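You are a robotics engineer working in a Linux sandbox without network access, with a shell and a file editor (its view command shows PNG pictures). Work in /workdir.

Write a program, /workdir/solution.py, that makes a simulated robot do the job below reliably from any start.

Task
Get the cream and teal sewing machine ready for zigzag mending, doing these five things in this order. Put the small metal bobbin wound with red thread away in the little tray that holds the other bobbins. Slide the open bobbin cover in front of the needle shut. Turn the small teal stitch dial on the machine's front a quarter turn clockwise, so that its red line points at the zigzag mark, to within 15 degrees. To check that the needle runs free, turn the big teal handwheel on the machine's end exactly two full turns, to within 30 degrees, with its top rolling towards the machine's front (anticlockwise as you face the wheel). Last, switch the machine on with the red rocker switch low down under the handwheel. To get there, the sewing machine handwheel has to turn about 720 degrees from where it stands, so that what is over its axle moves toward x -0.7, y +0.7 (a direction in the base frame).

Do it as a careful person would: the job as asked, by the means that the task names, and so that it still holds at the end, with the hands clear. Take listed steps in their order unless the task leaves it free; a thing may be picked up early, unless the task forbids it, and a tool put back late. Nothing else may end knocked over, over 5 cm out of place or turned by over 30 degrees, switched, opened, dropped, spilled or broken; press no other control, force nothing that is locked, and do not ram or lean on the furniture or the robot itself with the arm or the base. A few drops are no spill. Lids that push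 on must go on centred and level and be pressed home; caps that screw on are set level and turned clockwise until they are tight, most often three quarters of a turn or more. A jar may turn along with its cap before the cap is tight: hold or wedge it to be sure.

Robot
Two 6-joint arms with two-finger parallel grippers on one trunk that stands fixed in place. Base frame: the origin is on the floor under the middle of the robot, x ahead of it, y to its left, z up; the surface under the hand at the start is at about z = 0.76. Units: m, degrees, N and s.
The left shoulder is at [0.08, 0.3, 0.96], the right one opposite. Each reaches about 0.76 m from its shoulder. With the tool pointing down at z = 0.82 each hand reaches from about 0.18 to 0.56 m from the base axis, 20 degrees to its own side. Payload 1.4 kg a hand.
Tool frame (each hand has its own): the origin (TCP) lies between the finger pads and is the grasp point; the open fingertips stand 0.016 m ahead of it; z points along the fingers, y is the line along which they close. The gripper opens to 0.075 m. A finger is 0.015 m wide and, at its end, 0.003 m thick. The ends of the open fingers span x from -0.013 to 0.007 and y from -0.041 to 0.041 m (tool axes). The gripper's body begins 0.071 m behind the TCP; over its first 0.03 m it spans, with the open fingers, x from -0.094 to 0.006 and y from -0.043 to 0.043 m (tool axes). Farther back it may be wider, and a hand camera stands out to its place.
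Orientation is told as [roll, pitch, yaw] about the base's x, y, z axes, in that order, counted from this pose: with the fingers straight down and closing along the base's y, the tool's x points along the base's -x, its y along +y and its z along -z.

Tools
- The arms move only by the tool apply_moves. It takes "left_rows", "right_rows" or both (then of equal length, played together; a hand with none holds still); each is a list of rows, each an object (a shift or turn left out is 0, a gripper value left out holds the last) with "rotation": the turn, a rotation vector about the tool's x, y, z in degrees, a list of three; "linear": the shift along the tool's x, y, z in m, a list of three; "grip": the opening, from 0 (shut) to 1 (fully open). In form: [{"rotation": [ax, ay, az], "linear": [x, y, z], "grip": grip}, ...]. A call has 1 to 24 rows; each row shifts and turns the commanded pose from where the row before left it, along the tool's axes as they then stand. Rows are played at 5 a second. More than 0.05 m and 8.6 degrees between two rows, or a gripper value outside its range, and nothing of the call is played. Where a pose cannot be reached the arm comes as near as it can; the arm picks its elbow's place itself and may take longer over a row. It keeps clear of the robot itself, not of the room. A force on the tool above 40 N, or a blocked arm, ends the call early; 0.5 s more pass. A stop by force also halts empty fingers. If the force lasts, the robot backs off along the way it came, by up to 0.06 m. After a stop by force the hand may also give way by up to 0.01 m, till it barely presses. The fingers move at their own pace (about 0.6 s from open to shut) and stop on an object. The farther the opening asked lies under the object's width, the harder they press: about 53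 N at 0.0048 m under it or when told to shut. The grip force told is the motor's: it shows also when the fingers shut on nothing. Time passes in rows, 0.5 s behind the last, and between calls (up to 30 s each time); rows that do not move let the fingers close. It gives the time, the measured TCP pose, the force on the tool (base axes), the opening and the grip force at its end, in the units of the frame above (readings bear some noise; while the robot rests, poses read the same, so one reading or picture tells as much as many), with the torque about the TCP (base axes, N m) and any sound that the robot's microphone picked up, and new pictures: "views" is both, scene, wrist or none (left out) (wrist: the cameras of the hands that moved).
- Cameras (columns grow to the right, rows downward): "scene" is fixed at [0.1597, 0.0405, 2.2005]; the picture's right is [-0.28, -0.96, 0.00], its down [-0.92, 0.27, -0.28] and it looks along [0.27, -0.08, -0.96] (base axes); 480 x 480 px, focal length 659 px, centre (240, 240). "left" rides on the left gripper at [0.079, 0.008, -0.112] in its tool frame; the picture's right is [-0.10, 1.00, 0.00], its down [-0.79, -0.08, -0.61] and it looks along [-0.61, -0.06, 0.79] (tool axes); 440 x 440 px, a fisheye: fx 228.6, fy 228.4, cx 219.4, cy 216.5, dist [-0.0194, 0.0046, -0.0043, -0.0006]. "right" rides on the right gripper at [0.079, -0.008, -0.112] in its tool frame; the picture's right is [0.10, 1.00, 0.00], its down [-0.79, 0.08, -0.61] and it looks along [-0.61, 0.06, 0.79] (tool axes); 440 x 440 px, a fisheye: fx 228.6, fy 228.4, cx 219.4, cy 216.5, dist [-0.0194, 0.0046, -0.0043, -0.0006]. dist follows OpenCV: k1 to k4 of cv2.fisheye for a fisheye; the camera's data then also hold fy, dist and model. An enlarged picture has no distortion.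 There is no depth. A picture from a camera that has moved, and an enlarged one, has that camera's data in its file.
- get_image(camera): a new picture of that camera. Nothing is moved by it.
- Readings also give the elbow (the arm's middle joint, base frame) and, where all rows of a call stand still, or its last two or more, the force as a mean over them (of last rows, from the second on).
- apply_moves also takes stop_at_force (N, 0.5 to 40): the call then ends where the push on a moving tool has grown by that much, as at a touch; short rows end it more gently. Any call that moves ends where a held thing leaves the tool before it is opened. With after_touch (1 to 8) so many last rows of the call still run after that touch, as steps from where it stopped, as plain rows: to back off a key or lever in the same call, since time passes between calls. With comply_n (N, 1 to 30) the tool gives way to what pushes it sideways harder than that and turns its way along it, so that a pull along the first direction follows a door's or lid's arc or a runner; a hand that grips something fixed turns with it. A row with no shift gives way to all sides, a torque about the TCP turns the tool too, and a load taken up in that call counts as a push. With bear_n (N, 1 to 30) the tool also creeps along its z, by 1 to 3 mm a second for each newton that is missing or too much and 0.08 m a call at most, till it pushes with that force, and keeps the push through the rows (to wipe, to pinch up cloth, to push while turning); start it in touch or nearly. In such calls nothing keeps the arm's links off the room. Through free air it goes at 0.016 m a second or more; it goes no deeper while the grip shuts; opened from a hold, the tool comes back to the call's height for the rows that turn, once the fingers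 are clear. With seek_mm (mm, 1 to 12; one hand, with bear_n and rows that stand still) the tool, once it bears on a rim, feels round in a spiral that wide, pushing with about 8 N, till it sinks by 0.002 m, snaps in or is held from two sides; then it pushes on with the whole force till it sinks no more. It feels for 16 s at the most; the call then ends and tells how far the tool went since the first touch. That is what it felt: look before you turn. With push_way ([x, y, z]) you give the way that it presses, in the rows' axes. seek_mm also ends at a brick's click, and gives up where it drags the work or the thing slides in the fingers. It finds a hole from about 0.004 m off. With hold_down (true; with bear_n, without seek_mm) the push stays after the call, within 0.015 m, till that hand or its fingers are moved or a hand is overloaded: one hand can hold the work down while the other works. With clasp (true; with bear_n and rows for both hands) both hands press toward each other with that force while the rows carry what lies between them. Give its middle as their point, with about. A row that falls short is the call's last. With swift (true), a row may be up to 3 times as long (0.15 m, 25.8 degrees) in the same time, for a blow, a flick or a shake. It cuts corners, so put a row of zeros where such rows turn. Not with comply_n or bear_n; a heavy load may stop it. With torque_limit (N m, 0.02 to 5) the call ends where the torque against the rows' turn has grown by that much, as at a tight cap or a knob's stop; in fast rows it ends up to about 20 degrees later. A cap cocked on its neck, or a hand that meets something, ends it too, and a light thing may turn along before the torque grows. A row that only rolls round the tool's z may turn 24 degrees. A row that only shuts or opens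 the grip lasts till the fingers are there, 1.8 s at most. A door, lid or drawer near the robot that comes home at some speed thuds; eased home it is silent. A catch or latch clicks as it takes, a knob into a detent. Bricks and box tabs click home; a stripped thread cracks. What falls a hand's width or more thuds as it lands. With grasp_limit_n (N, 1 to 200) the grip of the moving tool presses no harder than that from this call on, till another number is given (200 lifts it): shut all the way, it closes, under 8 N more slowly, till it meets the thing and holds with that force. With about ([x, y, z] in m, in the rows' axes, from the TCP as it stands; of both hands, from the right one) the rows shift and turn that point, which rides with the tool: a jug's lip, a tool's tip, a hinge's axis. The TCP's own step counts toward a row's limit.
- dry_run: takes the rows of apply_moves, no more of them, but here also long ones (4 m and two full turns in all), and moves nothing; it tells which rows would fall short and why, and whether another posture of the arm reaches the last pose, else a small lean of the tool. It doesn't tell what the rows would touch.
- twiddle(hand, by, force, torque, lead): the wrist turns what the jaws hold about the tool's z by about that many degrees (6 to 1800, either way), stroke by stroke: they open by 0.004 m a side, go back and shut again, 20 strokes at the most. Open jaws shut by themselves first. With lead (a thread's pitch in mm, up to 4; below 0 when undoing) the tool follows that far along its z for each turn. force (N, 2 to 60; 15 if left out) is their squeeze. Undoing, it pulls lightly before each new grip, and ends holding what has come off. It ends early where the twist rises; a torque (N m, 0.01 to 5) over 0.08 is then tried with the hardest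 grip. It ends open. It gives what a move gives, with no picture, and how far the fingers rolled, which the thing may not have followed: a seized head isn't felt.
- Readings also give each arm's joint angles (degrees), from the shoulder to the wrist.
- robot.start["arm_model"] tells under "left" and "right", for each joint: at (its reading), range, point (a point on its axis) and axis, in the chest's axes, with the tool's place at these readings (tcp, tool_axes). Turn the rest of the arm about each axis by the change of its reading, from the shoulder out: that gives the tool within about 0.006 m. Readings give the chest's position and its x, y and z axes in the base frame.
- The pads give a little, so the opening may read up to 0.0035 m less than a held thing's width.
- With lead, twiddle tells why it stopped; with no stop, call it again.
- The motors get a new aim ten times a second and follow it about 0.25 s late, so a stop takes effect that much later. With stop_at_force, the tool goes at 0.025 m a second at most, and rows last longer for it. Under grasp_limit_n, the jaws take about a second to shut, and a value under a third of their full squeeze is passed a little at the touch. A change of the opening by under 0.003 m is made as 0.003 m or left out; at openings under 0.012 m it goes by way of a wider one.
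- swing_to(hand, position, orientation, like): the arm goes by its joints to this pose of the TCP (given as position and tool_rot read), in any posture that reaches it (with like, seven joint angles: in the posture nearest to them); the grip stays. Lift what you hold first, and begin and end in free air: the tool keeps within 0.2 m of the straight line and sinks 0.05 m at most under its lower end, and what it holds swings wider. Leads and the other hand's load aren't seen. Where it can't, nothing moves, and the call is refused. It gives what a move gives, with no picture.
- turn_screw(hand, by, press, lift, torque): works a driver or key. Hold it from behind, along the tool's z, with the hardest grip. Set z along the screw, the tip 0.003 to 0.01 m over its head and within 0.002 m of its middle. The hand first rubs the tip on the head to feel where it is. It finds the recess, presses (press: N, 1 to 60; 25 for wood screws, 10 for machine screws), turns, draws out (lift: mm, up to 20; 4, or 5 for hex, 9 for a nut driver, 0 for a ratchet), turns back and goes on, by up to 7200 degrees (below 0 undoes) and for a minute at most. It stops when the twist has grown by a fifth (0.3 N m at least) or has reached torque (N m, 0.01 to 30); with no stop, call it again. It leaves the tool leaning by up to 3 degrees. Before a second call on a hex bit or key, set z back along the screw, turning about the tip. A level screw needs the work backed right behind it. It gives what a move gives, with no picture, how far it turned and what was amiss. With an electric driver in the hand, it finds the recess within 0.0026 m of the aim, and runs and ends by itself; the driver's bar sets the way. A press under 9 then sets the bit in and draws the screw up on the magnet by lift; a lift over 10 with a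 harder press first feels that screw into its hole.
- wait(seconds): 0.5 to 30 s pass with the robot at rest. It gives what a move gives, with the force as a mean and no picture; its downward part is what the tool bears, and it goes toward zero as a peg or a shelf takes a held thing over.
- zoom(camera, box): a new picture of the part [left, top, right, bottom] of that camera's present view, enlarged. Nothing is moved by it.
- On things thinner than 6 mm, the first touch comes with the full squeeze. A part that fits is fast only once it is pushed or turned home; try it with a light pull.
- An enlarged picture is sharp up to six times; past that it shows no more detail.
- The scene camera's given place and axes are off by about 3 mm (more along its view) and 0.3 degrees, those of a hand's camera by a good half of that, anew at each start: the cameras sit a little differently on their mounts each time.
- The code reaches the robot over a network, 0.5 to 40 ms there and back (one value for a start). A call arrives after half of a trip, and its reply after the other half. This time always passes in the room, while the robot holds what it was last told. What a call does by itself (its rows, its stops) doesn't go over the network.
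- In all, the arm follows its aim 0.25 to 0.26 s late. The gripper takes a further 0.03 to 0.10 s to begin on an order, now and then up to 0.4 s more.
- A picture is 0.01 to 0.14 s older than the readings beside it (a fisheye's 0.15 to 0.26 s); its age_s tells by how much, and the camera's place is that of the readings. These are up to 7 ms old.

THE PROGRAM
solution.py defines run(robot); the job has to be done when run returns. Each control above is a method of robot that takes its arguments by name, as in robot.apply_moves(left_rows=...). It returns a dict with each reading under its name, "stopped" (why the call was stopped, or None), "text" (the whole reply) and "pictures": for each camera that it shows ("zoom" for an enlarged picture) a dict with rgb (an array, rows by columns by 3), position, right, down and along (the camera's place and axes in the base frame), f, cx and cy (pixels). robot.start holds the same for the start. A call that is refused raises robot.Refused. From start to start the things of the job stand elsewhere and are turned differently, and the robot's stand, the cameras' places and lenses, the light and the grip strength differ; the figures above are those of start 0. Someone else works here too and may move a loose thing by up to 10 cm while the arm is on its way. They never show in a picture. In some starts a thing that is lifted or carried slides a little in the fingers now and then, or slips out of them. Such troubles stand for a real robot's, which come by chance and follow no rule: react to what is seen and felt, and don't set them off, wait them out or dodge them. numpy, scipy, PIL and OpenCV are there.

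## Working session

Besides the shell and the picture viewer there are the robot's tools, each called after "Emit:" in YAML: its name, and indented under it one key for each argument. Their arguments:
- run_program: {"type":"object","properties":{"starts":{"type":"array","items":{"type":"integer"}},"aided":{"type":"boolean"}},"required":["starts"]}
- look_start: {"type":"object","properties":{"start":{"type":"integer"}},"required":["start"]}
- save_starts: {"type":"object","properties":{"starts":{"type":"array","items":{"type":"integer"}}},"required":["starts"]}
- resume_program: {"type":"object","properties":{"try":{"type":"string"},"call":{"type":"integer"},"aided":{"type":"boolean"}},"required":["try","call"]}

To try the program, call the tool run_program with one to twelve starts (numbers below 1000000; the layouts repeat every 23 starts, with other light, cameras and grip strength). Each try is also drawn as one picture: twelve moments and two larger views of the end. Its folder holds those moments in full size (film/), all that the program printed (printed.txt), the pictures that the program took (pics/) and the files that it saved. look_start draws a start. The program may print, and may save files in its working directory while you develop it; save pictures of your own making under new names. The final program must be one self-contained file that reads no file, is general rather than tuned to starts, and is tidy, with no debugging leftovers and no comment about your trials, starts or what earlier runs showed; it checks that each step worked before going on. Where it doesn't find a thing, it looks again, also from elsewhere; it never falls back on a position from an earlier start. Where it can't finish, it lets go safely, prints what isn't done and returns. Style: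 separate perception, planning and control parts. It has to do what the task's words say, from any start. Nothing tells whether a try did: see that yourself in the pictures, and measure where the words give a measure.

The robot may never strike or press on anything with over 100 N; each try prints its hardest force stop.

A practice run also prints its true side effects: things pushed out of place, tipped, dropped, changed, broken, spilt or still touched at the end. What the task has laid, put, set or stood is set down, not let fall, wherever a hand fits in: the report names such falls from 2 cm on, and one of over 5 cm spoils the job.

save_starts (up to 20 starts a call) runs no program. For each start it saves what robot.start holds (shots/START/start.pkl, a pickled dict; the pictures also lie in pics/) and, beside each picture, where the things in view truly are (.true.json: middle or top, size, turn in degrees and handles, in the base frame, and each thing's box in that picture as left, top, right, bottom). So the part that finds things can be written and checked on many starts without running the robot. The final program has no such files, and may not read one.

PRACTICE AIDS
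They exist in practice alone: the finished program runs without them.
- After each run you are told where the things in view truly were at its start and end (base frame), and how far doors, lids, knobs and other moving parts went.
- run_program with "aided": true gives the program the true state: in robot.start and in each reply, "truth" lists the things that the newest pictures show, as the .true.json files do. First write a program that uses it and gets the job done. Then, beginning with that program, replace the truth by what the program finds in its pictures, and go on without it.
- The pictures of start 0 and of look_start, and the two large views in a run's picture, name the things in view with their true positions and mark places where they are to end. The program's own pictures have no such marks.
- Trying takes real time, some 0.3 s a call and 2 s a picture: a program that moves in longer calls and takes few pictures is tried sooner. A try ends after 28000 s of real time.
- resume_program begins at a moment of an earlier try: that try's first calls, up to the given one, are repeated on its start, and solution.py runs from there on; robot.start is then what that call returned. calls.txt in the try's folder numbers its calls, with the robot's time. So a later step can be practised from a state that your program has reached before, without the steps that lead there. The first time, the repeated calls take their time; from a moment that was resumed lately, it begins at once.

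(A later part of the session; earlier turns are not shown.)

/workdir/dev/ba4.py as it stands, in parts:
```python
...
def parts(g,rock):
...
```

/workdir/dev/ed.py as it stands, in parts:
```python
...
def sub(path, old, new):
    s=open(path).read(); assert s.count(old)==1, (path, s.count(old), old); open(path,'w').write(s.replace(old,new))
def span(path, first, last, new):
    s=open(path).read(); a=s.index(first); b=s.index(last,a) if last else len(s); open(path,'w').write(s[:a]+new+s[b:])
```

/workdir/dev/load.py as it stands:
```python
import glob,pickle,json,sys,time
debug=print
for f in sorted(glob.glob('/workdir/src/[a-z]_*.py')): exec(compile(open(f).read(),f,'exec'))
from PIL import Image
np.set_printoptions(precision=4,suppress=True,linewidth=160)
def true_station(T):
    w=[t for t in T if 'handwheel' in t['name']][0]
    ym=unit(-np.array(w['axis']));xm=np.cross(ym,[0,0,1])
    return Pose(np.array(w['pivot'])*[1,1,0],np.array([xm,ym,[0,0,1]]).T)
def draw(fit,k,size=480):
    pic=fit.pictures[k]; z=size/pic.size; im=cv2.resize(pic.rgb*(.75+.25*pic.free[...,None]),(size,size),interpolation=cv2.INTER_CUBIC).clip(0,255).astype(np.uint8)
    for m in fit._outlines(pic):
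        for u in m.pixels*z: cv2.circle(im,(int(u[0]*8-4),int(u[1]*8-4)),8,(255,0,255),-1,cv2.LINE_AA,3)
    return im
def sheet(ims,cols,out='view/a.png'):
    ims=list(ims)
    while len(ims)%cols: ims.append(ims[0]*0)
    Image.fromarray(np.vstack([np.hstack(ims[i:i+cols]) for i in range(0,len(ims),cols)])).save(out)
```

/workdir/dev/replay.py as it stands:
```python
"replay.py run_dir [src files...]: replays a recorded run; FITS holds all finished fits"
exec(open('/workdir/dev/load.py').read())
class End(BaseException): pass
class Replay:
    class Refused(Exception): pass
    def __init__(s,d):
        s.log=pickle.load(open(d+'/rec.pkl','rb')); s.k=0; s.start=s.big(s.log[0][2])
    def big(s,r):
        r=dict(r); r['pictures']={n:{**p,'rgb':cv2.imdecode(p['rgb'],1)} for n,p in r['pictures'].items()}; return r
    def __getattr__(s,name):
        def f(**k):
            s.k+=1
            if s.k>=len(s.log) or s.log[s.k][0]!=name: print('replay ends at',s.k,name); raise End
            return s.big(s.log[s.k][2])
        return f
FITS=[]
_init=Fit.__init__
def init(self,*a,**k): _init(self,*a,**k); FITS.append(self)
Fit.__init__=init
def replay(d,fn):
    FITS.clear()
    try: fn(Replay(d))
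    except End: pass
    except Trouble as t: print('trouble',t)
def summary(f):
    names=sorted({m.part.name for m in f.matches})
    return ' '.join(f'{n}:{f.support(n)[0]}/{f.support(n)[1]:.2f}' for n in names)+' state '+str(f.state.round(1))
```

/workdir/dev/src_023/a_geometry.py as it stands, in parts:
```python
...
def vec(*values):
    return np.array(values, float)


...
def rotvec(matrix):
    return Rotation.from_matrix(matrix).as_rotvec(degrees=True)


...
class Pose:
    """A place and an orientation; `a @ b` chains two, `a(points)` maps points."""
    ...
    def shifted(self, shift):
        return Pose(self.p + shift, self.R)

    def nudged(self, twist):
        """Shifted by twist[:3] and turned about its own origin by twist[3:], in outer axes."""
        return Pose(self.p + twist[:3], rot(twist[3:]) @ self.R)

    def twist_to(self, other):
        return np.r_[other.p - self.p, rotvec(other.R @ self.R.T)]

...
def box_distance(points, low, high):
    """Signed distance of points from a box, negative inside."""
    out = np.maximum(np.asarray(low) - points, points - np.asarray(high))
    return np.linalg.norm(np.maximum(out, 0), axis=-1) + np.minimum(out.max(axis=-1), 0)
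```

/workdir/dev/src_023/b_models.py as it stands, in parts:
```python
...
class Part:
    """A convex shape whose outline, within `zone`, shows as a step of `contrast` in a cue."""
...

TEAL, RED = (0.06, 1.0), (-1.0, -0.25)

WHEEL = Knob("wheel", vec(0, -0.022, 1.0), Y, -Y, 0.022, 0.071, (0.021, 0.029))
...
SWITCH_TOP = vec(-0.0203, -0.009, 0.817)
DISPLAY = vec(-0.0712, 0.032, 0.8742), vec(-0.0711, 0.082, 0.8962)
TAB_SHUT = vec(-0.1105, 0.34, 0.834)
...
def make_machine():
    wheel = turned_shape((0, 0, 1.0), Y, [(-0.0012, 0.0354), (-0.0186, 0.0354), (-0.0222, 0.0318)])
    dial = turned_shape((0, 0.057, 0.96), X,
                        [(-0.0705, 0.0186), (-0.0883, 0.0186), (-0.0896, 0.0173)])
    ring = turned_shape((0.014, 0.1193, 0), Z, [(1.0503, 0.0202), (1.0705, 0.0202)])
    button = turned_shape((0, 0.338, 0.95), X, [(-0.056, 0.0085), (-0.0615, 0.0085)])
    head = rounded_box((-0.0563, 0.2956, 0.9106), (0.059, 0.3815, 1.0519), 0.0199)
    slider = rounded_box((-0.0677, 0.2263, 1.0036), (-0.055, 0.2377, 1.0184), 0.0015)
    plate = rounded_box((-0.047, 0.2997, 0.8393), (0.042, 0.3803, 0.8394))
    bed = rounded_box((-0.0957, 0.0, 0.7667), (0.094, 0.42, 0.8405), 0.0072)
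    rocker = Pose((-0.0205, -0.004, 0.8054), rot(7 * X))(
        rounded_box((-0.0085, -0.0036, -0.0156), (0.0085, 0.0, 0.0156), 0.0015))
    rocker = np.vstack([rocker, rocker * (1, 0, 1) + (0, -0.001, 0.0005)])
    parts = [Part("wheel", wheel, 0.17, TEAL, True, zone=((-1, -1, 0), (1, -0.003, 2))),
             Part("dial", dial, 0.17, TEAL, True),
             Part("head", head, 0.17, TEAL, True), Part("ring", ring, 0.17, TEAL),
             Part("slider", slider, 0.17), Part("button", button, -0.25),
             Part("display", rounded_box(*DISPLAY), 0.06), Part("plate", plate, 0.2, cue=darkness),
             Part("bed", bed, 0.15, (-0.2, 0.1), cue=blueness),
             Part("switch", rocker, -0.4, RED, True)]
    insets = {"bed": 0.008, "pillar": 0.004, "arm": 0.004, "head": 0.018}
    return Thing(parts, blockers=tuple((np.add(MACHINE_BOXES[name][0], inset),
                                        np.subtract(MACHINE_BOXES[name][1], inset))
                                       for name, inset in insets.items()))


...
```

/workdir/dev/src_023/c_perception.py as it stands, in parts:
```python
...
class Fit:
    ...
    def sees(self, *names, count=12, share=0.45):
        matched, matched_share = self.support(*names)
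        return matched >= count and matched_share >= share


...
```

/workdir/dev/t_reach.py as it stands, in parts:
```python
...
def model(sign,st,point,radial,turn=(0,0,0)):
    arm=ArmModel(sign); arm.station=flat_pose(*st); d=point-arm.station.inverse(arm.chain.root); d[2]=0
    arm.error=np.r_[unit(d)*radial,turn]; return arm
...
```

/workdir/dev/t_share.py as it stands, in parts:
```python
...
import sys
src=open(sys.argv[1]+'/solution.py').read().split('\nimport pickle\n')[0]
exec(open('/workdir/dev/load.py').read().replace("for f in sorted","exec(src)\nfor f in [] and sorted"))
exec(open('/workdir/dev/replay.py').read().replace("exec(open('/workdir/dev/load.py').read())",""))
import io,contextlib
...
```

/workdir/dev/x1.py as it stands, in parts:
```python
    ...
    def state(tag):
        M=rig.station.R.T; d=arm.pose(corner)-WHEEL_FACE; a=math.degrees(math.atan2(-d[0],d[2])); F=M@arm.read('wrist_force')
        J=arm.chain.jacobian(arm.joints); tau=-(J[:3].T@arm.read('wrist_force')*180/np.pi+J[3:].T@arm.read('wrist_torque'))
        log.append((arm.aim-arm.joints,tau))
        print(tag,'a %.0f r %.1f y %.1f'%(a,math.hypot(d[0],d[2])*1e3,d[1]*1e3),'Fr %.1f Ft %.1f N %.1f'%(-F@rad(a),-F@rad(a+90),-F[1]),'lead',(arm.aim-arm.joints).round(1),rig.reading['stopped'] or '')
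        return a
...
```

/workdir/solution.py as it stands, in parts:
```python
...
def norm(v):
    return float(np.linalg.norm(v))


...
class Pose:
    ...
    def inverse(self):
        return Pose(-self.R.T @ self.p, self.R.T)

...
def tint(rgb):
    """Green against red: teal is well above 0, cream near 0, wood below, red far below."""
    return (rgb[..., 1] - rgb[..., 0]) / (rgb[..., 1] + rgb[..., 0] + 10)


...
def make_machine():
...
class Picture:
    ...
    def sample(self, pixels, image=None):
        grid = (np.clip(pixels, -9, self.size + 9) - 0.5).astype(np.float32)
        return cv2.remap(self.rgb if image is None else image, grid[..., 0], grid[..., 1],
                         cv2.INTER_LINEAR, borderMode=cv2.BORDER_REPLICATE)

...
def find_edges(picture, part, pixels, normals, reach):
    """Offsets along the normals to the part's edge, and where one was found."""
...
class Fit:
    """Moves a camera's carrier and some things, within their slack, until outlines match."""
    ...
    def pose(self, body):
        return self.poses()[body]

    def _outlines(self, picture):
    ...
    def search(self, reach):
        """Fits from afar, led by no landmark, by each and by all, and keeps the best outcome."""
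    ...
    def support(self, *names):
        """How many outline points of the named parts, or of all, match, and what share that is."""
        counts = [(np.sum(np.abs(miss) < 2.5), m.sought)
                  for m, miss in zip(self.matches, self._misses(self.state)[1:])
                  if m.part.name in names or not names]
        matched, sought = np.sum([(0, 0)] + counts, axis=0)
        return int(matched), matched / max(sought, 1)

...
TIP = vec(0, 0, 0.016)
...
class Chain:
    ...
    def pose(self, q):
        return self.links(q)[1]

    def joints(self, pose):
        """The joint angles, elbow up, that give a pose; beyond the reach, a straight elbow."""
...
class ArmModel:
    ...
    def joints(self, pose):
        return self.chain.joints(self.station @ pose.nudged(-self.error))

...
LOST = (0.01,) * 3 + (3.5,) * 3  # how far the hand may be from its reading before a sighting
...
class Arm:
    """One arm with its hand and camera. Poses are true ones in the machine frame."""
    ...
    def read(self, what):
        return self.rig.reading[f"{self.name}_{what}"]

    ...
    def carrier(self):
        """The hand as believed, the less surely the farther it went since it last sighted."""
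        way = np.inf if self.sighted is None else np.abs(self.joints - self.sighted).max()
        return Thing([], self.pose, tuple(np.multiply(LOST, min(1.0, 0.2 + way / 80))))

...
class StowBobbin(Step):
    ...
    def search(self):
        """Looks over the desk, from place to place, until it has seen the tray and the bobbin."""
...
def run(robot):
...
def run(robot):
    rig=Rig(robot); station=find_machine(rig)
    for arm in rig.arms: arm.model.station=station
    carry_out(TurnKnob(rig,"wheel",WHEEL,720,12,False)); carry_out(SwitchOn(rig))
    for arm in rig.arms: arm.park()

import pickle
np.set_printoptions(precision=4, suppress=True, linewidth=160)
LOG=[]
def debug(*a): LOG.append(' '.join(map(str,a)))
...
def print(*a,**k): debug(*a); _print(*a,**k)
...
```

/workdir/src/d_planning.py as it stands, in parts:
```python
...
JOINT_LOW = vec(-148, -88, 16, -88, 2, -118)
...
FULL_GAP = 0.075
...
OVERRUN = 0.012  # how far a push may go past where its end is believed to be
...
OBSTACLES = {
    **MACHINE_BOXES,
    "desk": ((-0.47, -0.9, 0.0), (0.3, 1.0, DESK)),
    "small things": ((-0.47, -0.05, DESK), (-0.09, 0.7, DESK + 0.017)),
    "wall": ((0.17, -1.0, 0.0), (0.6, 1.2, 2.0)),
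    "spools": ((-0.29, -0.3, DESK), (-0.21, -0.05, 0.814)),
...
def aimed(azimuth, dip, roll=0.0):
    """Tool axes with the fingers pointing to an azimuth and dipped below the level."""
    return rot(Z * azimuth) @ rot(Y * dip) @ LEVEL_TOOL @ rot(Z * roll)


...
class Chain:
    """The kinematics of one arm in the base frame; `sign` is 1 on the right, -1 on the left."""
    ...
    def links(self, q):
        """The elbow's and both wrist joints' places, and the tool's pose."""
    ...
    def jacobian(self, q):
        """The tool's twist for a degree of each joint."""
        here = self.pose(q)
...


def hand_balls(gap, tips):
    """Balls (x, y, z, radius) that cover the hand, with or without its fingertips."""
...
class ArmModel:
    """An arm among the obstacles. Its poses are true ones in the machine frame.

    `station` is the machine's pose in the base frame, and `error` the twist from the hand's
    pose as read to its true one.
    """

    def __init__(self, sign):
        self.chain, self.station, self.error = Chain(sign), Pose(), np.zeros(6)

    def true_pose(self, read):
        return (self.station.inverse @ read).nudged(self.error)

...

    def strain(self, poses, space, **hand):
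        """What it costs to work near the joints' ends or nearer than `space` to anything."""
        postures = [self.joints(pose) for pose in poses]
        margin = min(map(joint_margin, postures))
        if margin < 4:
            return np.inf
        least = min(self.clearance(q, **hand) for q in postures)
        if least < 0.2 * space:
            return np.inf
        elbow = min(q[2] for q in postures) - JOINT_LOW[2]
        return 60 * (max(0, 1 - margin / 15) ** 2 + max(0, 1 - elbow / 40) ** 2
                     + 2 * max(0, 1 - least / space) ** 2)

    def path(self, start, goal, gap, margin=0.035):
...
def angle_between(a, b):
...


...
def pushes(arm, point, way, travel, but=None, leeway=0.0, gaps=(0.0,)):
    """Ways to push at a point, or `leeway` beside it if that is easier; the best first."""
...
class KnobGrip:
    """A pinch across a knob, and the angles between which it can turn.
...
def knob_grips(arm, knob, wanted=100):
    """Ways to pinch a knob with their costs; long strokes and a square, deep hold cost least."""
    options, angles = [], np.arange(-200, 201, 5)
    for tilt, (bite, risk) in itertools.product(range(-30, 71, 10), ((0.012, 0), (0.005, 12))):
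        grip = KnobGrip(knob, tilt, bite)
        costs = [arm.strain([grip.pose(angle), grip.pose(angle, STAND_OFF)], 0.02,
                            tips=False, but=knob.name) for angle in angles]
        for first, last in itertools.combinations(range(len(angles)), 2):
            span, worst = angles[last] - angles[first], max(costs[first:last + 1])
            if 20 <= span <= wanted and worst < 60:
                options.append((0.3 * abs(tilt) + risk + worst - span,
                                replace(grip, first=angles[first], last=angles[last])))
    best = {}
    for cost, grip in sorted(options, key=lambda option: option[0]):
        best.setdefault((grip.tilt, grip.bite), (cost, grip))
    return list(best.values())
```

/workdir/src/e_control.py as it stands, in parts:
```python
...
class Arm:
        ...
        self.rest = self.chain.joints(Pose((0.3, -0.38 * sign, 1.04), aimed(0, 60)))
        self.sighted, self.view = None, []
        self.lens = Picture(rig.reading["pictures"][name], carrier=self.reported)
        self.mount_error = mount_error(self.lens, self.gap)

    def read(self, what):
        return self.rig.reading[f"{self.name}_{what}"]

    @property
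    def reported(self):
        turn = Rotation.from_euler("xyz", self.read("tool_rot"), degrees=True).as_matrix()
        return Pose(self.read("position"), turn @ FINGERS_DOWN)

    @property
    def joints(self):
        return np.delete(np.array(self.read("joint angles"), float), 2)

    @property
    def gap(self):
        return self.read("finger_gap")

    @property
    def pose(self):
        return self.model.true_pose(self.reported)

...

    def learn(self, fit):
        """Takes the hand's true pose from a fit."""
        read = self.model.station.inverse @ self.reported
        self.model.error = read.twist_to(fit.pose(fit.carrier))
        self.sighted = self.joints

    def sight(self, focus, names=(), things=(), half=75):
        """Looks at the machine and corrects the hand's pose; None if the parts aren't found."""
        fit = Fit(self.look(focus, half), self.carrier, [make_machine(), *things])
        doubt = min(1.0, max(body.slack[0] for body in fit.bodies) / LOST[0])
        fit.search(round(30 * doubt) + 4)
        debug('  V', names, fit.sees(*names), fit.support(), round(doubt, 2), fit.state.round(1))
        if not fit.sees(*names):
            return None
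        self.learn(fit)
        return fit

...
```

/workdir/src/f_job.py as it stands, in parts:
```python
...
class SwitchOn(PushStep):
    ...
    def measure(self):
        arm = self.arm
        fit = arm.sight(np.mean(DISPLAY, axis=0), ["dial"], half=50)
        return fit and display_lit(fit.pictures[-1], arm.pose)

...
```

View /workdir/view/a.png

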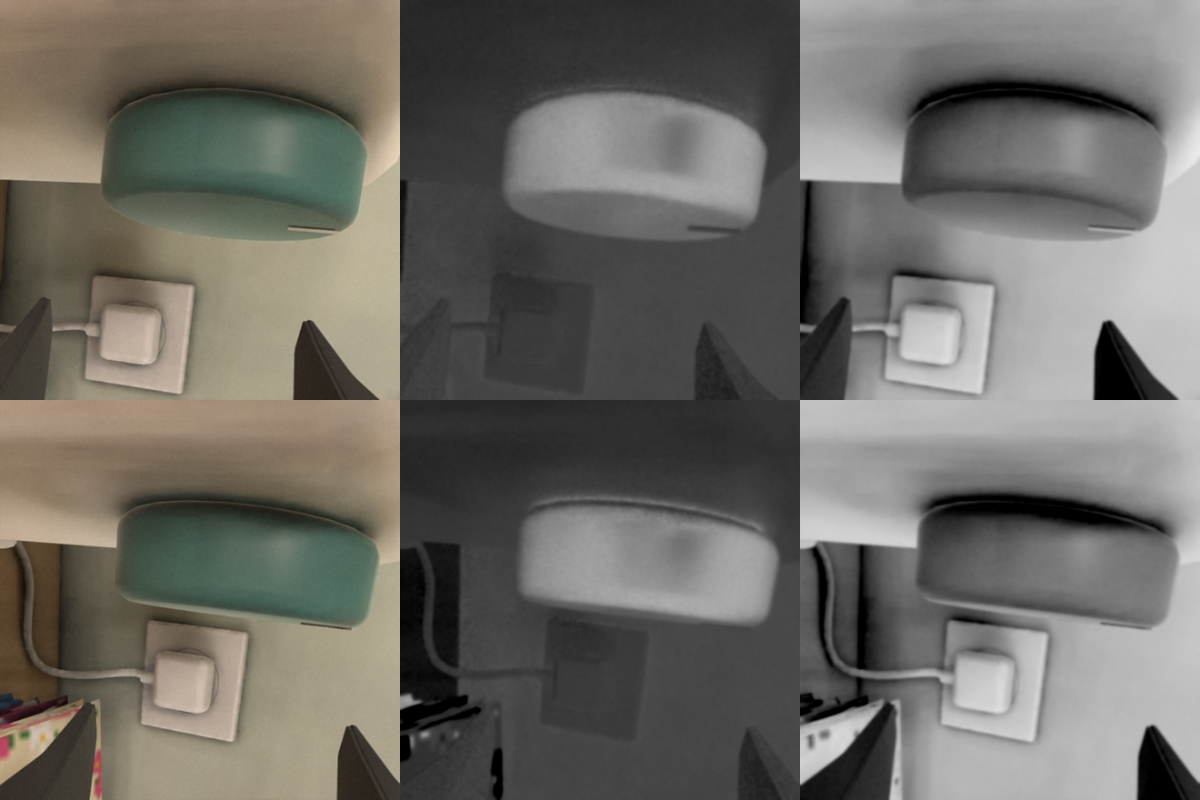

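```bash
cd /workdir && cat > dev/t_con.py <<'E'
"t_con.py run_dir : wheel sightings refitted with other contrasts"
import sys
src=open(sys.argv[1]+'/solution.py').read().split('\nimport pickle\n')[0]
exec(open('/workdir/dev/load.py').read().replace("for f in sorted","exec(src)\nfor f in [] and sorted"))
exec(open('/workdir/dev/replay.py').read().replace("exec(open('/workdir/dev/load.py').read())",""))
import io,contextlib
R=Replay(sys.argv[1]); out=[]; rows=[]
_s=Arm.sight
def sight(self,focus,names=(),*a,**k):
    n=len(FITS); r=_s(self,focus,names,*a,**k); f=FITS[n]
    if list(names)==['wheel']:
        row=[f.support('wheel')[1]]
        for c in (0.11,):
            m=make_machine(); m.parts[0].contrast=c
            g=Fit(f.pictures,f.carrier,[m]); doubt=min(1,f.carrier.slack[0]/LOST[0]); g.search(round(30*doubt)+4)
            d=(g.pose(g.carrier)(TIP)-f.pose(f.carrier)(TIP))*1e3
            row+=[g.support('wheel')[1],norm(d)]
            if row[0]<0.5 or norm(d)>0.8: out.append(f"  {R.k} {np.round(row,2)} {d.round(1)}")
        rows.append(row)
    return r
Arm.sight=sight
with contextlib.redirect_stdout(io.StringIO()):
    try: run(R)
    except End: pass
print(sys.argv[1],len(rows),'mean',np.mean(rows,0).round(2),'min',np.min(rows,0).round(2),'max',np.max(rows,0).round(2)); print('\n'.join(out))
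E
(for r in 035_start35 035_start32 033_start685 019_start53 019_start58 019_start69 019_start72 024_start171 024_start220 026_start2322; do echo runs/$r; done | OMP_NUM_THREADS=1 timeout 570 xargs -P2 -n1 python dev/t_con.py) | cut -c1-220 | grep .
```

```text
runs/035_start32 24 mean [0.81 0.88 0.42] min [0.58 0.75 0.03] max [0.99 1.   3.31]
  51 [0.79 0.89 1.6 ] [ 1.6 -0.1 -0.2]
  361 [0.58 0.75 3.31] [-3.3  0.  -0.1]
  366 [0.82 0.87 1.03] [-1.  0.  0.]
runs/033_start685 23 mean [0.75 0.85 0.71] min [0.62 0.75 0.04] max [0.96 0.97 2.46]
  55 [0.7  0.89 1.74] [-1.7 -0.   0.1]
  73 [0.76 0.87 2.39] [-2.4  0.   0. ]
  93 [0.67 0.83 2.46] [-2.5  0.  -0. ]
  140 [0.69 0.85 1.21] [-1.2 -0.  -0. ]
  159 [0.65 0.84 0.86] [-0.9 -0.   0. ]
  178 [0.62 0.75 1.27] [-1.3 -0.1  0.1]
  234 [0.62 0.78 1.61] [-1.6 -0.   0. ]
  371 [0.65 0.8  1.11] [-1.1  0.  -0.1]
runs/035_start35 50 mean [0.79 0.84 0.2 ] min [0.15 0.2  0.04] max [0.99 0.99 1.52]
  86 [0.19 0.26 0.07] [0.1 0.  0. ]
  99 [0.2  0.26 0.25] [-0.1 -0.2 -0.1]
  225 [0.15 0.24 0.13] [0.1 0.  0.1]
  265 [0.69 0.81 1.26] [ 1.2  0.1 -0.2]
  354 [0.17 0.2  1.52] [-0.9 -1.2 -0.2]
runs/019_start53 15 mean [0.96 0.96 0.1 ] min [0.91 0.89 0.04] max [1.  1.  0.5]
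runs/019_start58 36 mean [0.75 0.85 1.4 ] min [0.57 0.7  0.02] max [0.99 0.99 4.28]
  251 [0.75 0.86 1.18] [ 1.2 -0.  -0.1]
  273 [0.71 0.84 1.89] [ 1.9  0.  -0.2]
  300 [0.73 0.85 1.16] [ 1.2  0.  -0.1]
  320 [0.76 0.85 0.9 ] [ 0.9  0.  -0. ]
  328 [0.71 0.82 1.42] [ 1.4 -0.  -0.1]
  384 [0.63 0.78 1.15] [1.2 0.  0. ]
  426 [0.69 0.76 1.49] [ 1.5 -0.2 -0.1]
  445 [0.64 0.75 1.54] [ 1.5 -0.  -0.1]
  467 [0.69 0.82 1.81] [ 1.8  0.  -0.1]
  520 [0.7  0.81 2.59] [2.6 0.1 0.3]
  528 [0.75 0.84 4.06] [ 4.1 -0.  -0.3]
  550 [0.65 0.78 3.84] [3.8 0.1 0.2]
  555 [0.76 0.84 4.28] [ 4.3 -0.1 -0.2]
  580 [0.76 0.87 3.62] [3.6 0.  0.1]
  585 [0.75 0.82 4.1 ] [ 4.1 -0.  -0.2]
  607 [0.74 0.85 3.56] [ 3.6 -0.  -0. ]
  628 [0.74 0.87 3.3 ] [3.3 0.1 0.1]
  633 [0.69 0.78 3.85] [ 3.8  0.  -0.2]
runs/019_start69 15 mean [0.95 0.95 0.19] min [0.9  0.9  0.01] max [1.   1.   1.19]
  410 [0.9  0.92 1.19] [ 0.1 -0.5 -1.1]
runs/024_start171 19 mean [0.93 0.93 0.11] min [0.89 0.86 0.06] max [0.97 0.98 0.25]
runs/019_start72 15 mean [0.98 0.98 0.07] min [0.92 0.92 0.01] max [1.   1.   0.52]
runs/024_start220 19 mean [0.94 0.95 0.09] min [0.84 0.83 0.01] max [1.   1.   0.35]
runs/026_start2322 17 mean [0.94 0.95 0.08] min [0.9  0.9  0.04] max [0.99 1.   0.14]
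```

```bash
cd /workdir && cat > dev/t_one.py <<'E'
"t_one.py run_dir call : the wheel's edge points at one sighting"
import sys
src=open(sys.argv[1]+'/solution.py').read().split('\nimport pickle\n')[0]
exec(open('/workdir/dev/load.py').read().replace("for f in sorted","exec(src)\nfor f in [] and sorted"))
exec(open('/workdir/dev/replay.py').read().replace("exec(open('/workdir/dev/load.py').read())",""))
import io,contextlib
R=Replay(sys.argv[1]); R.log=R.log[:int(sys.argv[2])+1]
with contextlib.redirect_stdout(io.StringIO()):
    try: run(R)
    except End: pass
f=FITS[-1]; print(summary(f))
for m in f._outlines(f.pictures[1]):
    if m.part.name=='wheel':
        p=m.picture; off,found=find_edges(p,m.part,m.pixels,m.normals,8)
        ins=tint(p.sample((m.pixels-4*m.normals)[None]))[0]; outs=tint(p.sample((m.pixels+4*m.normals)[None]))[0]
        for a in zip(m.pixels.round(),off.round(1),found,ins.round(2),outs.round(2)): print(*a)
E
python dev/t_one.py runs/035_start35 86
```

```text
bed:7/0.78 dial:14/1.00 display:13/0.76 ring:6/1.00 switch:19/0.95 wheel:10/0.19 state [-0.9 -0.3 -0.7 -0.4 -0.1 -0.1]
[115. 205.] -4.8 False 0.05 -0.02
[117. 189.] -5.0 False 0.03 -0.01
[118. 173.] -3.3 False 0.04 -0.02
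[119. 157.] -5.1 False 0.04 -0.02
[400. 179.] 1.3 True 0.1 -0.04
[398. 195.] 1.6 True 0.11 -0.03
[395. 211.] 1.4 True 0.11 -0.01
[393. 227.] 1.2 True 0.11 -0.01
[389. 242.] 0.4 False 0.08 -0.01
[377. 252.] 0.7 False 0.03 -0.01
[363. 260.] -1.1 False -0.0 -0.02
[347. 264.] -1.3 False 0.05 -0.02
[331. 265.] -1.4 False 0.05 -0.02
[315. 266.] -1.4 False 0.04 -0.02
[299. 266.] -1.3 False 0.04 -0.02
[283. 266.] -1.1 False 0.04 -0.02
[267. 265.] -1.2 False 0.04 -0.02
[252. 264.] -1.2 False 0.04 -0.02
[236. 262.] -0.8 False 0.04 -0.02
[220. 260.] -1.1 False 0.04 -0.02
[204. 257.] -0.9 False 0.03 -0.02
[188. 254.] -1.6 False 0.03 -0.02
[173. 251.] -0.9 False 0.03 -0.03
[157. 247.] -0.5 False 0.03 -0.03
[142. 241.] 0.3 False 0.03 -0.04
[129. 232.] 1.6 False 0.03 -0.03
[119. 220.] 0.9 False 0.03 -0.02
```

```bash
cd /workdir && cat > dev/t_con.py <<'E'
"t_con.py run_dir : wheel sightings refitted with other contrasts"
import sys
src=open(sys.argv[1]+'/solution.py').read().split('\nimport pickle\n')[0]
exec(open('/workdir/dev/load.py').read().replace("for f in sorted","exec(src)\nfor f in [] and sorted"))
exec(open('/workdir/dev/replay.py').read().replace("exec(open('/workdir/dev/load.py').read())",""))
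import io,contextlib,traceback
R=Replay(sys.argv[1]); out=[]; rows=[]; SET=[(0.17,0.06),(0.11,0.06),(0.11,0.02),(0.14,0.02)]
_s=Arm.sight
def sight(self,focus,names=(),*a,**k):
    n=len(FITS); r=_s(self,focus,names,*a,**k); f=FITS[n]
    if list(names)==['wheel'] and traceback.extract_stack()[-2].name=='line_up':
        row=[]; read=self.model.station.inverse@self.reported
        for c,lo in SET:
            m=make_machine(); m.parts[0].contrast=c; m.parts[0].inside=(lo,1)
            g=Fit(f.pictures,f.carrier,[m]); doubt=min(1,f.carrier.slack[0]/LOST[0]); g.search(round(30*doubt)+4)
            row.append(np.r_[g.support('wheel')[1],(g.pose(g.carrier)(TIP)-read(TIP))*1e3])
        if self.joints[4]>65: rows.append(row)
    return r
Arm.sight=sight
with contextlib.redirect_stdout(io.StringIO()):
    try: run(R)
    except End: pass
rows=np.array(rows); print(sys.argv[1],len(rows))
for k,s in enumerate(SET):
    if len(rows): print('  ',s,'share',rows[:,k,0].mean().round(2),rows[:,k,0].min().round(2),'err',rows[:,k,1:].mean(0).round(1),'std',rows[:,k,1:].std(0).round(2))
E
(for r in 035_start35 035_start32 033_start685 019_start58 024_start685 017_start35; do echo runs/$r; done | OMP_NUM_THREADS=1 timeout 570 xargs -P2 -n1 python dev/t_con.py) 2>&1| cut -c1-220 | grep .
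```

```text
runs/035_start32 19
   (0.17, 0.06) share 0.77 0.58 err [  6.6  -4.7 -15.2] std [1.38 0.51 0.82]
   (0.11, 0.06) share 0.85 0.75 err [  6.4  -4.6 -15.3] std [0.64 0.51 0.81]
   (0.11, 0.02) share 0.92 0.82 err [  6.9  -4.6 -15.3] std [0.8  0.51 0.8 ]
   (0.14, 0.02) share 0.83 0.69 err [  6.7  -4.7 -15.3] std [0.74 0.52 0.8 ]
runs/033_start685 18
   (0.17, 0.06) share 0.7 0.62 err [-4.  -0.9 -1.9] std [0.77 0.49 0.19]
   (0.11, 0.06) share 0.83 0.75 err [-4.8 -0.9 -1.9] std [0.49 0.48 0.19]
   (0.11, 0.02) share 0.88 0.76 err [-3.7 -0.9 -1.9] std [0.47 0.49 0.19]
   (0.14, 0.02) share 0.78 0.65 err [-4.  -0.9 -1.9] std [0.66 0.48 0.19]
runs/035_start35 21
   (0.17, 0.06) share 0.57 0.15 err [  5.2   1.9 -23.7] std [1.83 1.43 1.06]
   (0.11, 0.06) share 0.67 0.2 err [  5.4   1.9 -23.6] std [1.71 1.24 1.04]
   (0.11, 0.02) share 0.74 0.56 err [  5.5   1.8 -23.6] std [1.66 1.07 1.04]
   (0.14, 0.02) share 0.63 0.24 err [  5.4   1.8 -23.6] std [1.72 1.19 1.05]
runs/024_start685 26
   (0.17, 0.06) share 0.71 0.64 err [-2.3  0.7 -2.7] std [2.51 1.52 0.56]
   (0.11, 0.06) share 0.81 0.67 err [-3.9  0.7 -2.8] std [2.12 1.52 0.68]
   (0.11, 0.02) share 0.87 0.78 err [-3.9  0.7 -2.8] std [0.66 1.53 0.66]
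   (0.14, 0.02) share 0.8 0.67 err [-3.5  0.7 -2.8] std [1.5  1.52 0.65]
runs/019_start58 31
   (0.17, 0.06) share 0.71 0.57 err [  7.9  -1.7 -24.7] std [1.95 1.06 0.89]
   (0.11, 0.06) share 0.83 0.7 err [  9.4  -1.7 -24.8] std [0.81 1.05 0.88]
   (0.11, 0.02) share 0.86 0.7 err [  9.9  -1.7 -24.8] std [0.84 1.05 0.88]
   (0.14, 0.02) share 0.78 0.61 err [  9.8  -1.7 -24.8] std [0.88 1.05 0.88]
Traceback (most recent call last):
  File "/workdir/dev/t_con.py", line 21, in <module>
    try: run(R)
         ~~~^^^
  File "<string>", line 1623, in run
  File "<string>", line 1604, in carry_out
  File "<string>", line 1547, in do
  File "<string>", line 1529, in turn
  File "<string>", line 1506, in take_hold
  File "<string>", line 1220, in line_up
  File "/workdir/dev/t_con.py", line 12, in sight
    row=[]; read=self.model.station.inverse@self.reported
                 ^^^^^^^^^^
AttributeError: 'Arm' object has no attribute 'model'
```

```bash
cd /workdir && cp -r src dev/src_035 && cat dev/ed.py && grep -n "true_pose\|\.error" src/*.py dev/x*.py | grep -v "^dev/x[1-5]" | cut -c1-150
```

```text
B,C,D,E,F=['/workdir/src/'+n for n in('b_models.py','c_perception.py','d_planning.py','e_control.py','f_job.py')]; A='/workdir/src/a_geometry.py'
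def sub(path, old, new):
    s=open(path).read(); assert s.count(old)==1, (path, s.count(old), old); open(path,'w').write(s.replace(old,new))
def span(path, first, last, new):
    s=open(path).read(); a=s.index(first); b=s.index(last,a) if last else len(s); open(path,'w').write(s[:a]+new+s[b:])
src/d_planning.py:121:        self.chain, self.station, self.error = Chain(sign), Pose(), np.zeros(6)
src/d_planning.py:123:    def true_pose(self, read):
src/d_planning.py:124:        return (self.station.inverse @ read).nudged(self.error)
src/d_planning.py:127:        return self.true_pose(self.chain.pose(q))
src/d_planning.py:130:        return self.chain.joints(self.station @ pose.nudged(-self.error))
src/d_planning.py:137:        centres = np.vstack([self.true_pose(tool)(balls[:, :3]), self.station.inverse(arm)])
src/e_control.py:92:        return self.model.true_pose(self.reported)
src/e_control.py:203:        self.model.error = read.twist_to(fit.pose(fit.carrier))
src/f_job.py:67:        debug(' bobbin', foot if foot is None else (foot * 1e3).round(1), (self.arm.model.error[:3] * 1e3).round(1), self.arm.model.er
dev/x_common.py:18:    arm.learn(fit); print('look',(arm.error[:3]*1000).round(1),arm.error[3:].round(1),fit.support('wheel','dial','head','switch','t
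```

```bash
cd /workdir && python - <<'X'
exec(open('dev/ed.py').read())
sub(B,'''    parts = [Part("wheel", wheel, 0.17, TEAL, True, zone=((-1, -1, 0), (1, -0.003, 2))),''',
'''    parts = [Part("wheel", wheel, 0.11, PALE_TEAL, True, zone=((-1, -1, 0), (1, -0.003, 2))),''')
sub(B,"TEAL, RED = (0.06, 1.0), (-1.0, -0.25)","TEAL, PALE_TEAL, RED = (0.06, 1.0), (0.02, 1.0), (-1.0, -0.25)")
span(D,'''    `station` is the machine's pose in the base frame, and `error`''','''    def strain(''',
'''    `station` is the machine's pose in the base frame. Sightings of the hand tell `offsets`, by
    which the joints stand off their readings, and `error`, the twist that is then left over.
    """
    DOUBT = vec(1, 1, 1, 3, 3, 3, 0.008, 0.008, 0.008)  # about the offsets and the arm's place
    SCATTER = vec(0.002, 0.002, 0.002, 0.7, 0.7, 0.7)  # of a sighting

    def __init__(self, sign):
        self.chain, self.station = Chain(sign), Pose()
        self.offsets, self.error = np.zeros(6), np.zeros(6)
        self.equations = np.c_[np.diag(1 / self.DOUBT), np.zeros(9)]

    def pose(self, q):
        return (self.station.inverse @ self.chain.pose(q + self.offsets)).nudged(self.error)

    def joints(self, pose):
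        return self.chain.joints(self.station @ pose.nudged(-self.error)) - self.offsets

    def learn(self, q, pose):
        """Takes in that the hand was seen at a pose."""
        twist = self.chain.pose(q).twist_to(self.station @ pose)
        equations = np.c_[self.chain.jacobian(q), np.eye(6, 3), twist] / self.SCATTER[:, None]
        self.equations = np.vstack([self.equations, equations])
        self.offsets = (np.linalg.pinv(self.equations[:, :-1]) @ self.equations[:, -1])[:6]
        self.error = (self.station.inverse @ self.chain.pose(q + self.offsets)).twist_to(pose)

    def clearance(self, q, gap=FULL_GAP, tips=True, but=None):
        boxes = np.array([box for name, box in OBSTACLES.items() if name != but])
        (elbow, outer, wrist), _ = self.chain.links(q)
        balls = hand_balls(gap, tips)
        arm = [elbow + (outer - elbow) * share for share in (0, 0.25, 0.5, 0.75, 1)] + [wrist]
        centres = np.vstack([self.pose(q)(balls[:, :3]), self.station.inverse(arm)])
        distances = box_distance(centres[:, None], boxes[:, 0], boxes[:, 1]).min(axis=1)
        return float(np.min(distances - np.r_[balls[:, 3], [0.04] * len(arm)]))

''')
sub(E,'''    @property
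    def pose(self):
        return self.model.true_pose(self.reported)
''','''    @property
    def rounding(self):
        """What the rounded joint readings lack of the reported pose."""
        return self.chain.pose(self.joints).inverse @ self.reported

    @property
    def pose(self):
        return self.model.pose(self.joints) @ self.rounding
''')
span(E,'''    def learn(self, fit):''','''    def sight(''','')
sub(E,'''        self.learn(fit)
        return fit''','''        self.model.learn(self.joints, fit.pose(fit.carrier) @ self.rounding.inverse)
        self.sighted = self.joints
        return fit''')
sub(E,"round(doubt, 2), fit.state.round(1))","round(doubt, 2), ((fit.pose(fit.carrier)(TIP) - self.tip) * 1e3).round(1), self.model.offsets.round(1), self.joints[2])")
sub(E,"fit.sees(*names), fit.support(),","fit.sees(*names), '%d/%.2f' % fit.support(*names),")
sub(F,'''arm.sight(np.mean(DISPLAY, axis=0), ["dial"], half=50)''','''arm.sight(np.mean(DISPLAY, axis=0), ["display", "dial"], half=50)''')
X
cat > dev/t_plan.py <<'E'
"t_plan.py what [runs] : plans with arm models learnt from recorded sightings"
exec(open('/workdir/dev/load.py').read())
np.set_printoptions(precision=1)
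def ang(R):
    d=R@Z; az=np.degrees(np.arctan2(d[1],d[0])); dip=np.degrees(np.arcsin(-d[2])); return round(az),round(dip),round(rotvec(aimed(az,dip).T@R)[2])
def models(run,upto):
    rows=pickle.load(open(f'runs/{run}/sights2.pkl','rb')); out={}
    for name,sign in (('left',-1),('right',1)):
        m=ArmModel(sign); m.station=Pose(rows[0]['sp'],rows[0]['sR']); out[name]=m
        for r in rows:
            if r['name']==name:
                m.learn(r['q'],Pose(r['p'],r['R'])@Pose(r['rp'],r['rR']).inverse@m.chain.pose(r['q']))
                if upto(r): break
    return out
what=sys.argv[1]
for run in sys.argv[2:]:
    t=time.time()
    if what=='wheel':
        arm=models(run,lambda r:r['p'][1]<-0.03 and r['p'][2]>0.95)['right']; o=knob_grips(arm,WHEEL)
        print(run,[(round(c),g.bite,g.tilt,int(g.first),int(g.last),round(min(arm.joints(g.pose(a))[2] for a in np.linspace(g.first,g.last,9)))) for c,g in o[:5]])
    if what=='switch':
        arm=models(run,lambda r:r['p'][1]<-0.0 and r['p'][2]<0.88)['right']; o=pushes(arm,SWITCH_TOP,Y,0.004)
        print(run,[(ang(q.R),round(angle_between(q.R@Z,Y)),round(arm.joints(q)[2])) for q in o[:4]])
    if what=='cover':
        arm=models(run,lambda r:False)['left']; p=TAB_SHUT-X*0.042
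        o=pushes(arm,p,X,0.042+OVERRUN,'cover',0.011,(0.0,FULL_GAP))
        print(run,[(ang(q.R),q.gap,round((q(q.fingertip)-p)[1]*1e3),round(arm.joints(q.shifted(X*0.042))[2])) for q in o[:3]])
E
python dev/t_plan.py wheel 035_start35 019_start58 024_start685 024_start220 024_start171; python dev/t_plan.py switch 035_start35 019_start58 024_start685 024_start220; python dev/t_plan.py cover 026_start870 019_start72 019_start84 026_start2322
```

```text
035_start35 [(-17, 0.012, 70, -110, -65, 43), (-9, 0.012, -30, 75, 110, 39), (-9, 0.012, 60, -105, -70, 41), (-9, 0.005, 70, -115, -60, 38), (-4, 0.005, 60, -110, -65, 39)]
019_start58 [(-19, 0.012, 70, -110, -65, 46), (-14, 0.012, -30, 75, 115, 39), (-13, 0.012, 60, -105, -65, 40), (-12, 0.005, 70, -115, -60, 41), (-7, 0.005, 60, -110, -65, 41)]
024_start685 [(1, 0.012, 70, -105, -70, 36), (6, 0.005, 70, -105, -70, 42), (19, 0.005, 60, -100, -75, 37), (20, 0.012, 60, -95, -75, 32), (29, 0.005, -30, 85, 105, 32)]
024_start220 [(-43, 0.012, -30, 60, 125, 43), (-41, 0.012, 60, -120, -55, 44), (-36, 0.012, 70, -125, -55, 39), (-33, 0.005, -30, 60, 125, 45), (-32, 0.012, -20, 70, 120, 41)]
024_start171 [(-36, 0.012, -30, 65, 125, 40), (-31, 0.012, 60, -115, -60, 44), (-31, 0.012, 70, -115, -60, 48), (-29, 0.012, -20, 70, 120, 36), (-26, 0.005, -30, 65, 125, 43)]
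035_start35 [((45, 20, 30), 48, 40), ((35, 25, 15), 59, 46), ((30, 30, 45), 64, 40), ((30, 25, 30), 63, 50)]
019_start58 [((45, 20, 30), 48, 42), ((35, 25, 15), 59, 49), ((30, 30, 45), 64, 43), ((30, 30, 30), 64, 41)]
024_start685 [((40, 20, 30), 53, 34), ((25, 10, 75), 65, 59), ((30, 25, 15), 63, 39), ((55, 25, -90), 42, 49)]
024_start220 [((45, 25, 30), 50, 57), ((40, 35, 45), 58, 45), ((45, 30, 15), 52, 52), ((45, 20, 45), 48, 61)]
026_start870 [((15, 5, 105), 0.075, -11, 41), ((20, 0, 90), 0.075, -11, 41), ((45, 0, -90), 0.075, -11, 42)]
019_start72 [((15, 10, 90), 0.0, 0, 53), ((15, 0, 75), 0.075, 0, 53), ((10, 15, 75), 0.0, 0, 48)]
019_start84 [((15, 10, 90), 0.0, 0, 54), ((15, 0, 75), 0.075, 0, 53), ((10, 0, 105), 0.075, 0, 54)]
026_start2322 [((0, 15, 75), 0.0, 0, 119), ((0, 15, -60), 0.0, 0, 122), ((0, 15, 60), 0.0, 0, 119)]
```

```bash
cd /workdir && python - <<'X'
exec(open('dev/ed.py').read())
sub(D,'''        elbow = min(q[2] for q in postures) - JOINT_LOW[2]
        return 60 * (max(0, 1 - margin / 15) ** 2 + max(0, 1 - elbow / 40) ** 2
                     + 2 * max(0, 1 - least / space) ** 2)
''','''        elbow = min(q[2] for q in postures)
        return 60 * (max(0, 1 - margin / 15) ** 2 + max(0, (52 - elbow) / 24) ** 2
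                     + 2 * max(0, 1 - least / space) ** 2)
''')
sub(D,'''    options, angles = [], np.arange(-200, 201, 5)
    for tilt, (bite, risk) in itertools.product(range(-30, 71, 10), ((0.012, 0), (0.005, 12))):
''','''    options, angles = [], np.arange(-200, 201, 5)
    bites = (0.012, 0), (0.006, 8), (0.0, 24)
    for tilt, (bite, risk) in itertools.product(range(-30, 71, 10), bites):
''')
X
sed -i "s/lambda r:r\['p'\]\[1\]<-0.03 and r\['p'\]\[2\]>0.95)/lambda r:r['p'][1]<-0.03 and r['p'][2]>0.95 and abs(r['p'][0])<0.02)/; s/print(run,\[(round(c)/print(run,'%.1fs'%(time.time()-t),[(round(c)/" dev/t_plan.py
python dev/t_plan.py wheel 035_start35 019_start58 024_start685 024_start220 024_start171; python dev/t_plan.py switch 035_start35 019_start58 024_start685 024_start220; python dev/t_plan.py cover 026_start870 019_start72 019_start84 026_start2322; python dev/t_reach.py cover
```

```text
035_start35 0.5s [(-16, 0.012, 70, -110, -65, 43), (-13, 0.006, 70, -110, -65, 47), (-5, 0.012, 60, -105, -70, 41), (-5, 0.006, 60, -105, -70, 45), (-3, 0.012, -30, 80, 105, 44)]
019_start58 0.5s [(-19, 0.012, 70, -110, -65, 46), (-14, 0.006, 70, -110, -65, 49), (-10, 0.012, 60, -105, -70, 44), (-9, 0.012, -30, 80, 110, 44), (-8, 0.006, 60, -105, -65, 44)]
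024_start685 0.5s [(-4, 0.012, 70, -105, -70, 42), (-2, 0.006, 70, -105, -70, 47), (10, 0.0, 70, -110, -65, 43), (12, 0.006, 60, -100, -75, 42), (17, 0.012, 60, -100, -75, 37)]
024_start220 0.5s [(-37, 0.012, -30, 65, 120, 47), (-37, 0.012, 70, -120, -55, 47), (-36, 0.012, 60, -115, -55, 45), (-32, 0.006, 60, -115, -55, 48), (-31, 0.006, -30, 65, 125, 45)]
024_start171 0.6s [(-33, 0.012, -30, 70, 120, 48), (-31, 0.012, 70, -115, -60, 48), (-29, 0.012, 60, -110, -60, 47), (-28, 0.006, -30, 65, 120, 46), (-25, 0.006, 60, -115, -60, 46)]
035_start35 [((45, 20, 30), 48, 40), ((35, 25, 15), 59, 46), ((30, 30, 45), 64, 40), ((30, 25, 30), 63, 50)]
019_start58 [((45, 20, 30), 48, 42), ((35, 25, 15), 59, 49), ((30, 30, 45), 64, 43), ((30, 25, 30), 63, 52)]
024_start685 [((35, 20, 15), 57, 45), ((25, 10, 75), 65, 59), ((55, 25, -90), 42, 49), ((30, 25, 30), 63, 38)]
024_start220 [((45, 25, 30), 50, 57), ((40, 35, 45), 58, 45), ((45, 30, 15), 52, 52), ((45, 20, 45), 48, 61)]
026_start870 [((15, 5, 105), 0.075, -11, 41), ((45, 0, -90), 0.075, -11, 42), ((20, 0, 90), 0.075, -11, 41)]
019_start72 [((15, 0, 90), 0.075, 0, 55), ((15, 10, 75), 0.0, 0, 52), ((15, 15, 90), 0.0, 0, 52)]
019_start84 [((15, 10, 90), 0.0, 0, 54), ((15, 0, 105), 0.075, 0, 56), ((15, 0, 75), 0.075, 0, 53)]
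026_start2322 [((0, 15, 75), 0.0, 0, 119), ((0, 15, -60), 0.0, 0, 122), ((0, 15, 60), 0.0, 0, 119)]
(0.651, -0.156, -45) 0.01 5s [((15, 10, 90), 0.0, 0, 0, 54), ((15, 0, 75), 0.075, 0, -1, 54), ((10, 0, 105), 0.075, 0, 2, 54)]
(0.651, -0.156, -45) 0 4s [((15, 0, 90), 0.075, -11, 0, 53), ((15, 0, 105), 0.075, -11, 2, 54), ((15, 10, 75), 0.0, -11, -2, 51)]
(0.651, -0.156, -45) -0.012 3s [((20, 0, 90), 0.075, -11, 0, 46), ((15, 0, 105), 0.075, -11, 2, 45), ((40, 0, -75), 0.075, -11, 2, 46)]
(0.651, -0.156, -45) -0.018 3s [((20, 5, 105), 0.075, -11, 2, 41), ((20, 0, 90), 0.075, -11, 0, 41), ((45, 0, -90), 0.075, -11, 0, 42)]
(0.651, -0.156, -45) -0.024 3s [((50, 5, -105), 0.075, -11, -2, 37)]
(0.651, -0.156, -45) -0.03 3s []
(0.58, -0.226, -45) 0 8s [((-5, 5, 75), 0.0, 0, 1, 69), ((0, 10, 90), 0.0, 0, 0, 72), ((10, 5, -75), 0.0, 0, 2, 59)]
(0.77, -0.05, 0) 0 12s [((0, 15, 75), 0.0, 0, 0, 111), ((0, 15, -60), 0.0, 0, 0, 111), ((0, 15, 60), 0.0, 0, 0, 111)]
(0.62, 0, 0) 0 10s [((-5, 25, -45), 0.0, 0, -3, 142), ((0, 25, -60), 0.0, 0, -1, 144), ((-5, 20, -105), 0.075, 0, 1, 143)]
```

```bash
cd /workdir && cat > /tmp/t.py <<'E'
import sys; sys.argv=['','none']
exec(open('/workdir/dev/t_plan.py').read())
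for k in (8,14,22,34,116):
    arm=models('035_start35',lambda r:r['k']>=k)['right']
    print(k,arm.offsets,[round(arm.joints(KnobGrip(WHEEL,70,0.012).pose(a))[2]) for a in range(-120,-55,5)],[(round(c),g.bite,g.tilt,int(g.first),int(g.last),round(min(arm.joints(g.pose(a))[2] for a in np.linspace(g.first,g.last,9)))) for c,g in knob_grips(arm,WHEEL)[:3]])
E
python /tmp/t.py
```

```text
8 [0.3 0.5 0.1 2.4 1.5 1.4] [14, 32, 43, 51, 55, 58, 60, 60, 59, 56, 52, 46, 36] [(-16, 0.012, 70, -110, -65, 43), (-13, 0.006, 70, -110, -65, 47), (-5, 0.012, 60, -105, -70, 41)]
14 [0.5 0.2 0.2 4.  1.8 0.1] [14, 23, 39, 47, 52, 56, 58, 58, 57, 55, 50, 44, 34] [(-12, 0.012, 70, -105, -65, 44), (-8, 0.006, 70, -105, -65, 48), (0, 0.012, 60, -100, -70, 41)]
22 [ 0.6  0.1  0.   4.3  1.8 -0. ] [14, 14, 38, 46, 52, 55, 57, 57, 56, 54, 50, 43, 33] [(-10, 0.012, 70, -105, -65, 43), (-8, 0.006, 70, -105, -65, 47), (2, 0.006, 60, -100, -70, 44)]
34 [ 0.7  0.1 -0.2  4.5  1.8 -0.1] [14, 14, 36, 45, 51, 54, 56, 57, 56, 54, 49, 43, 32] [(-10, 0.012, 70, -105, -65, 43), (-8, 0.006, 70, -105, -65, 47), (3, 0.006, 60, -100, -70, 44)]
116 [ 1.4 -0.3 -0.5  5.1  2.4  0.2] [14, 14, 37, 46, 52, 55, 57, 58, 57, 55, 51, 45, 35] [(-13, 0.012, 70, -105, -65, 45), (-9, 0.006, 70, -105, -65, 49), (-1, 0.012, 60, -100, -70, 42)]
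```

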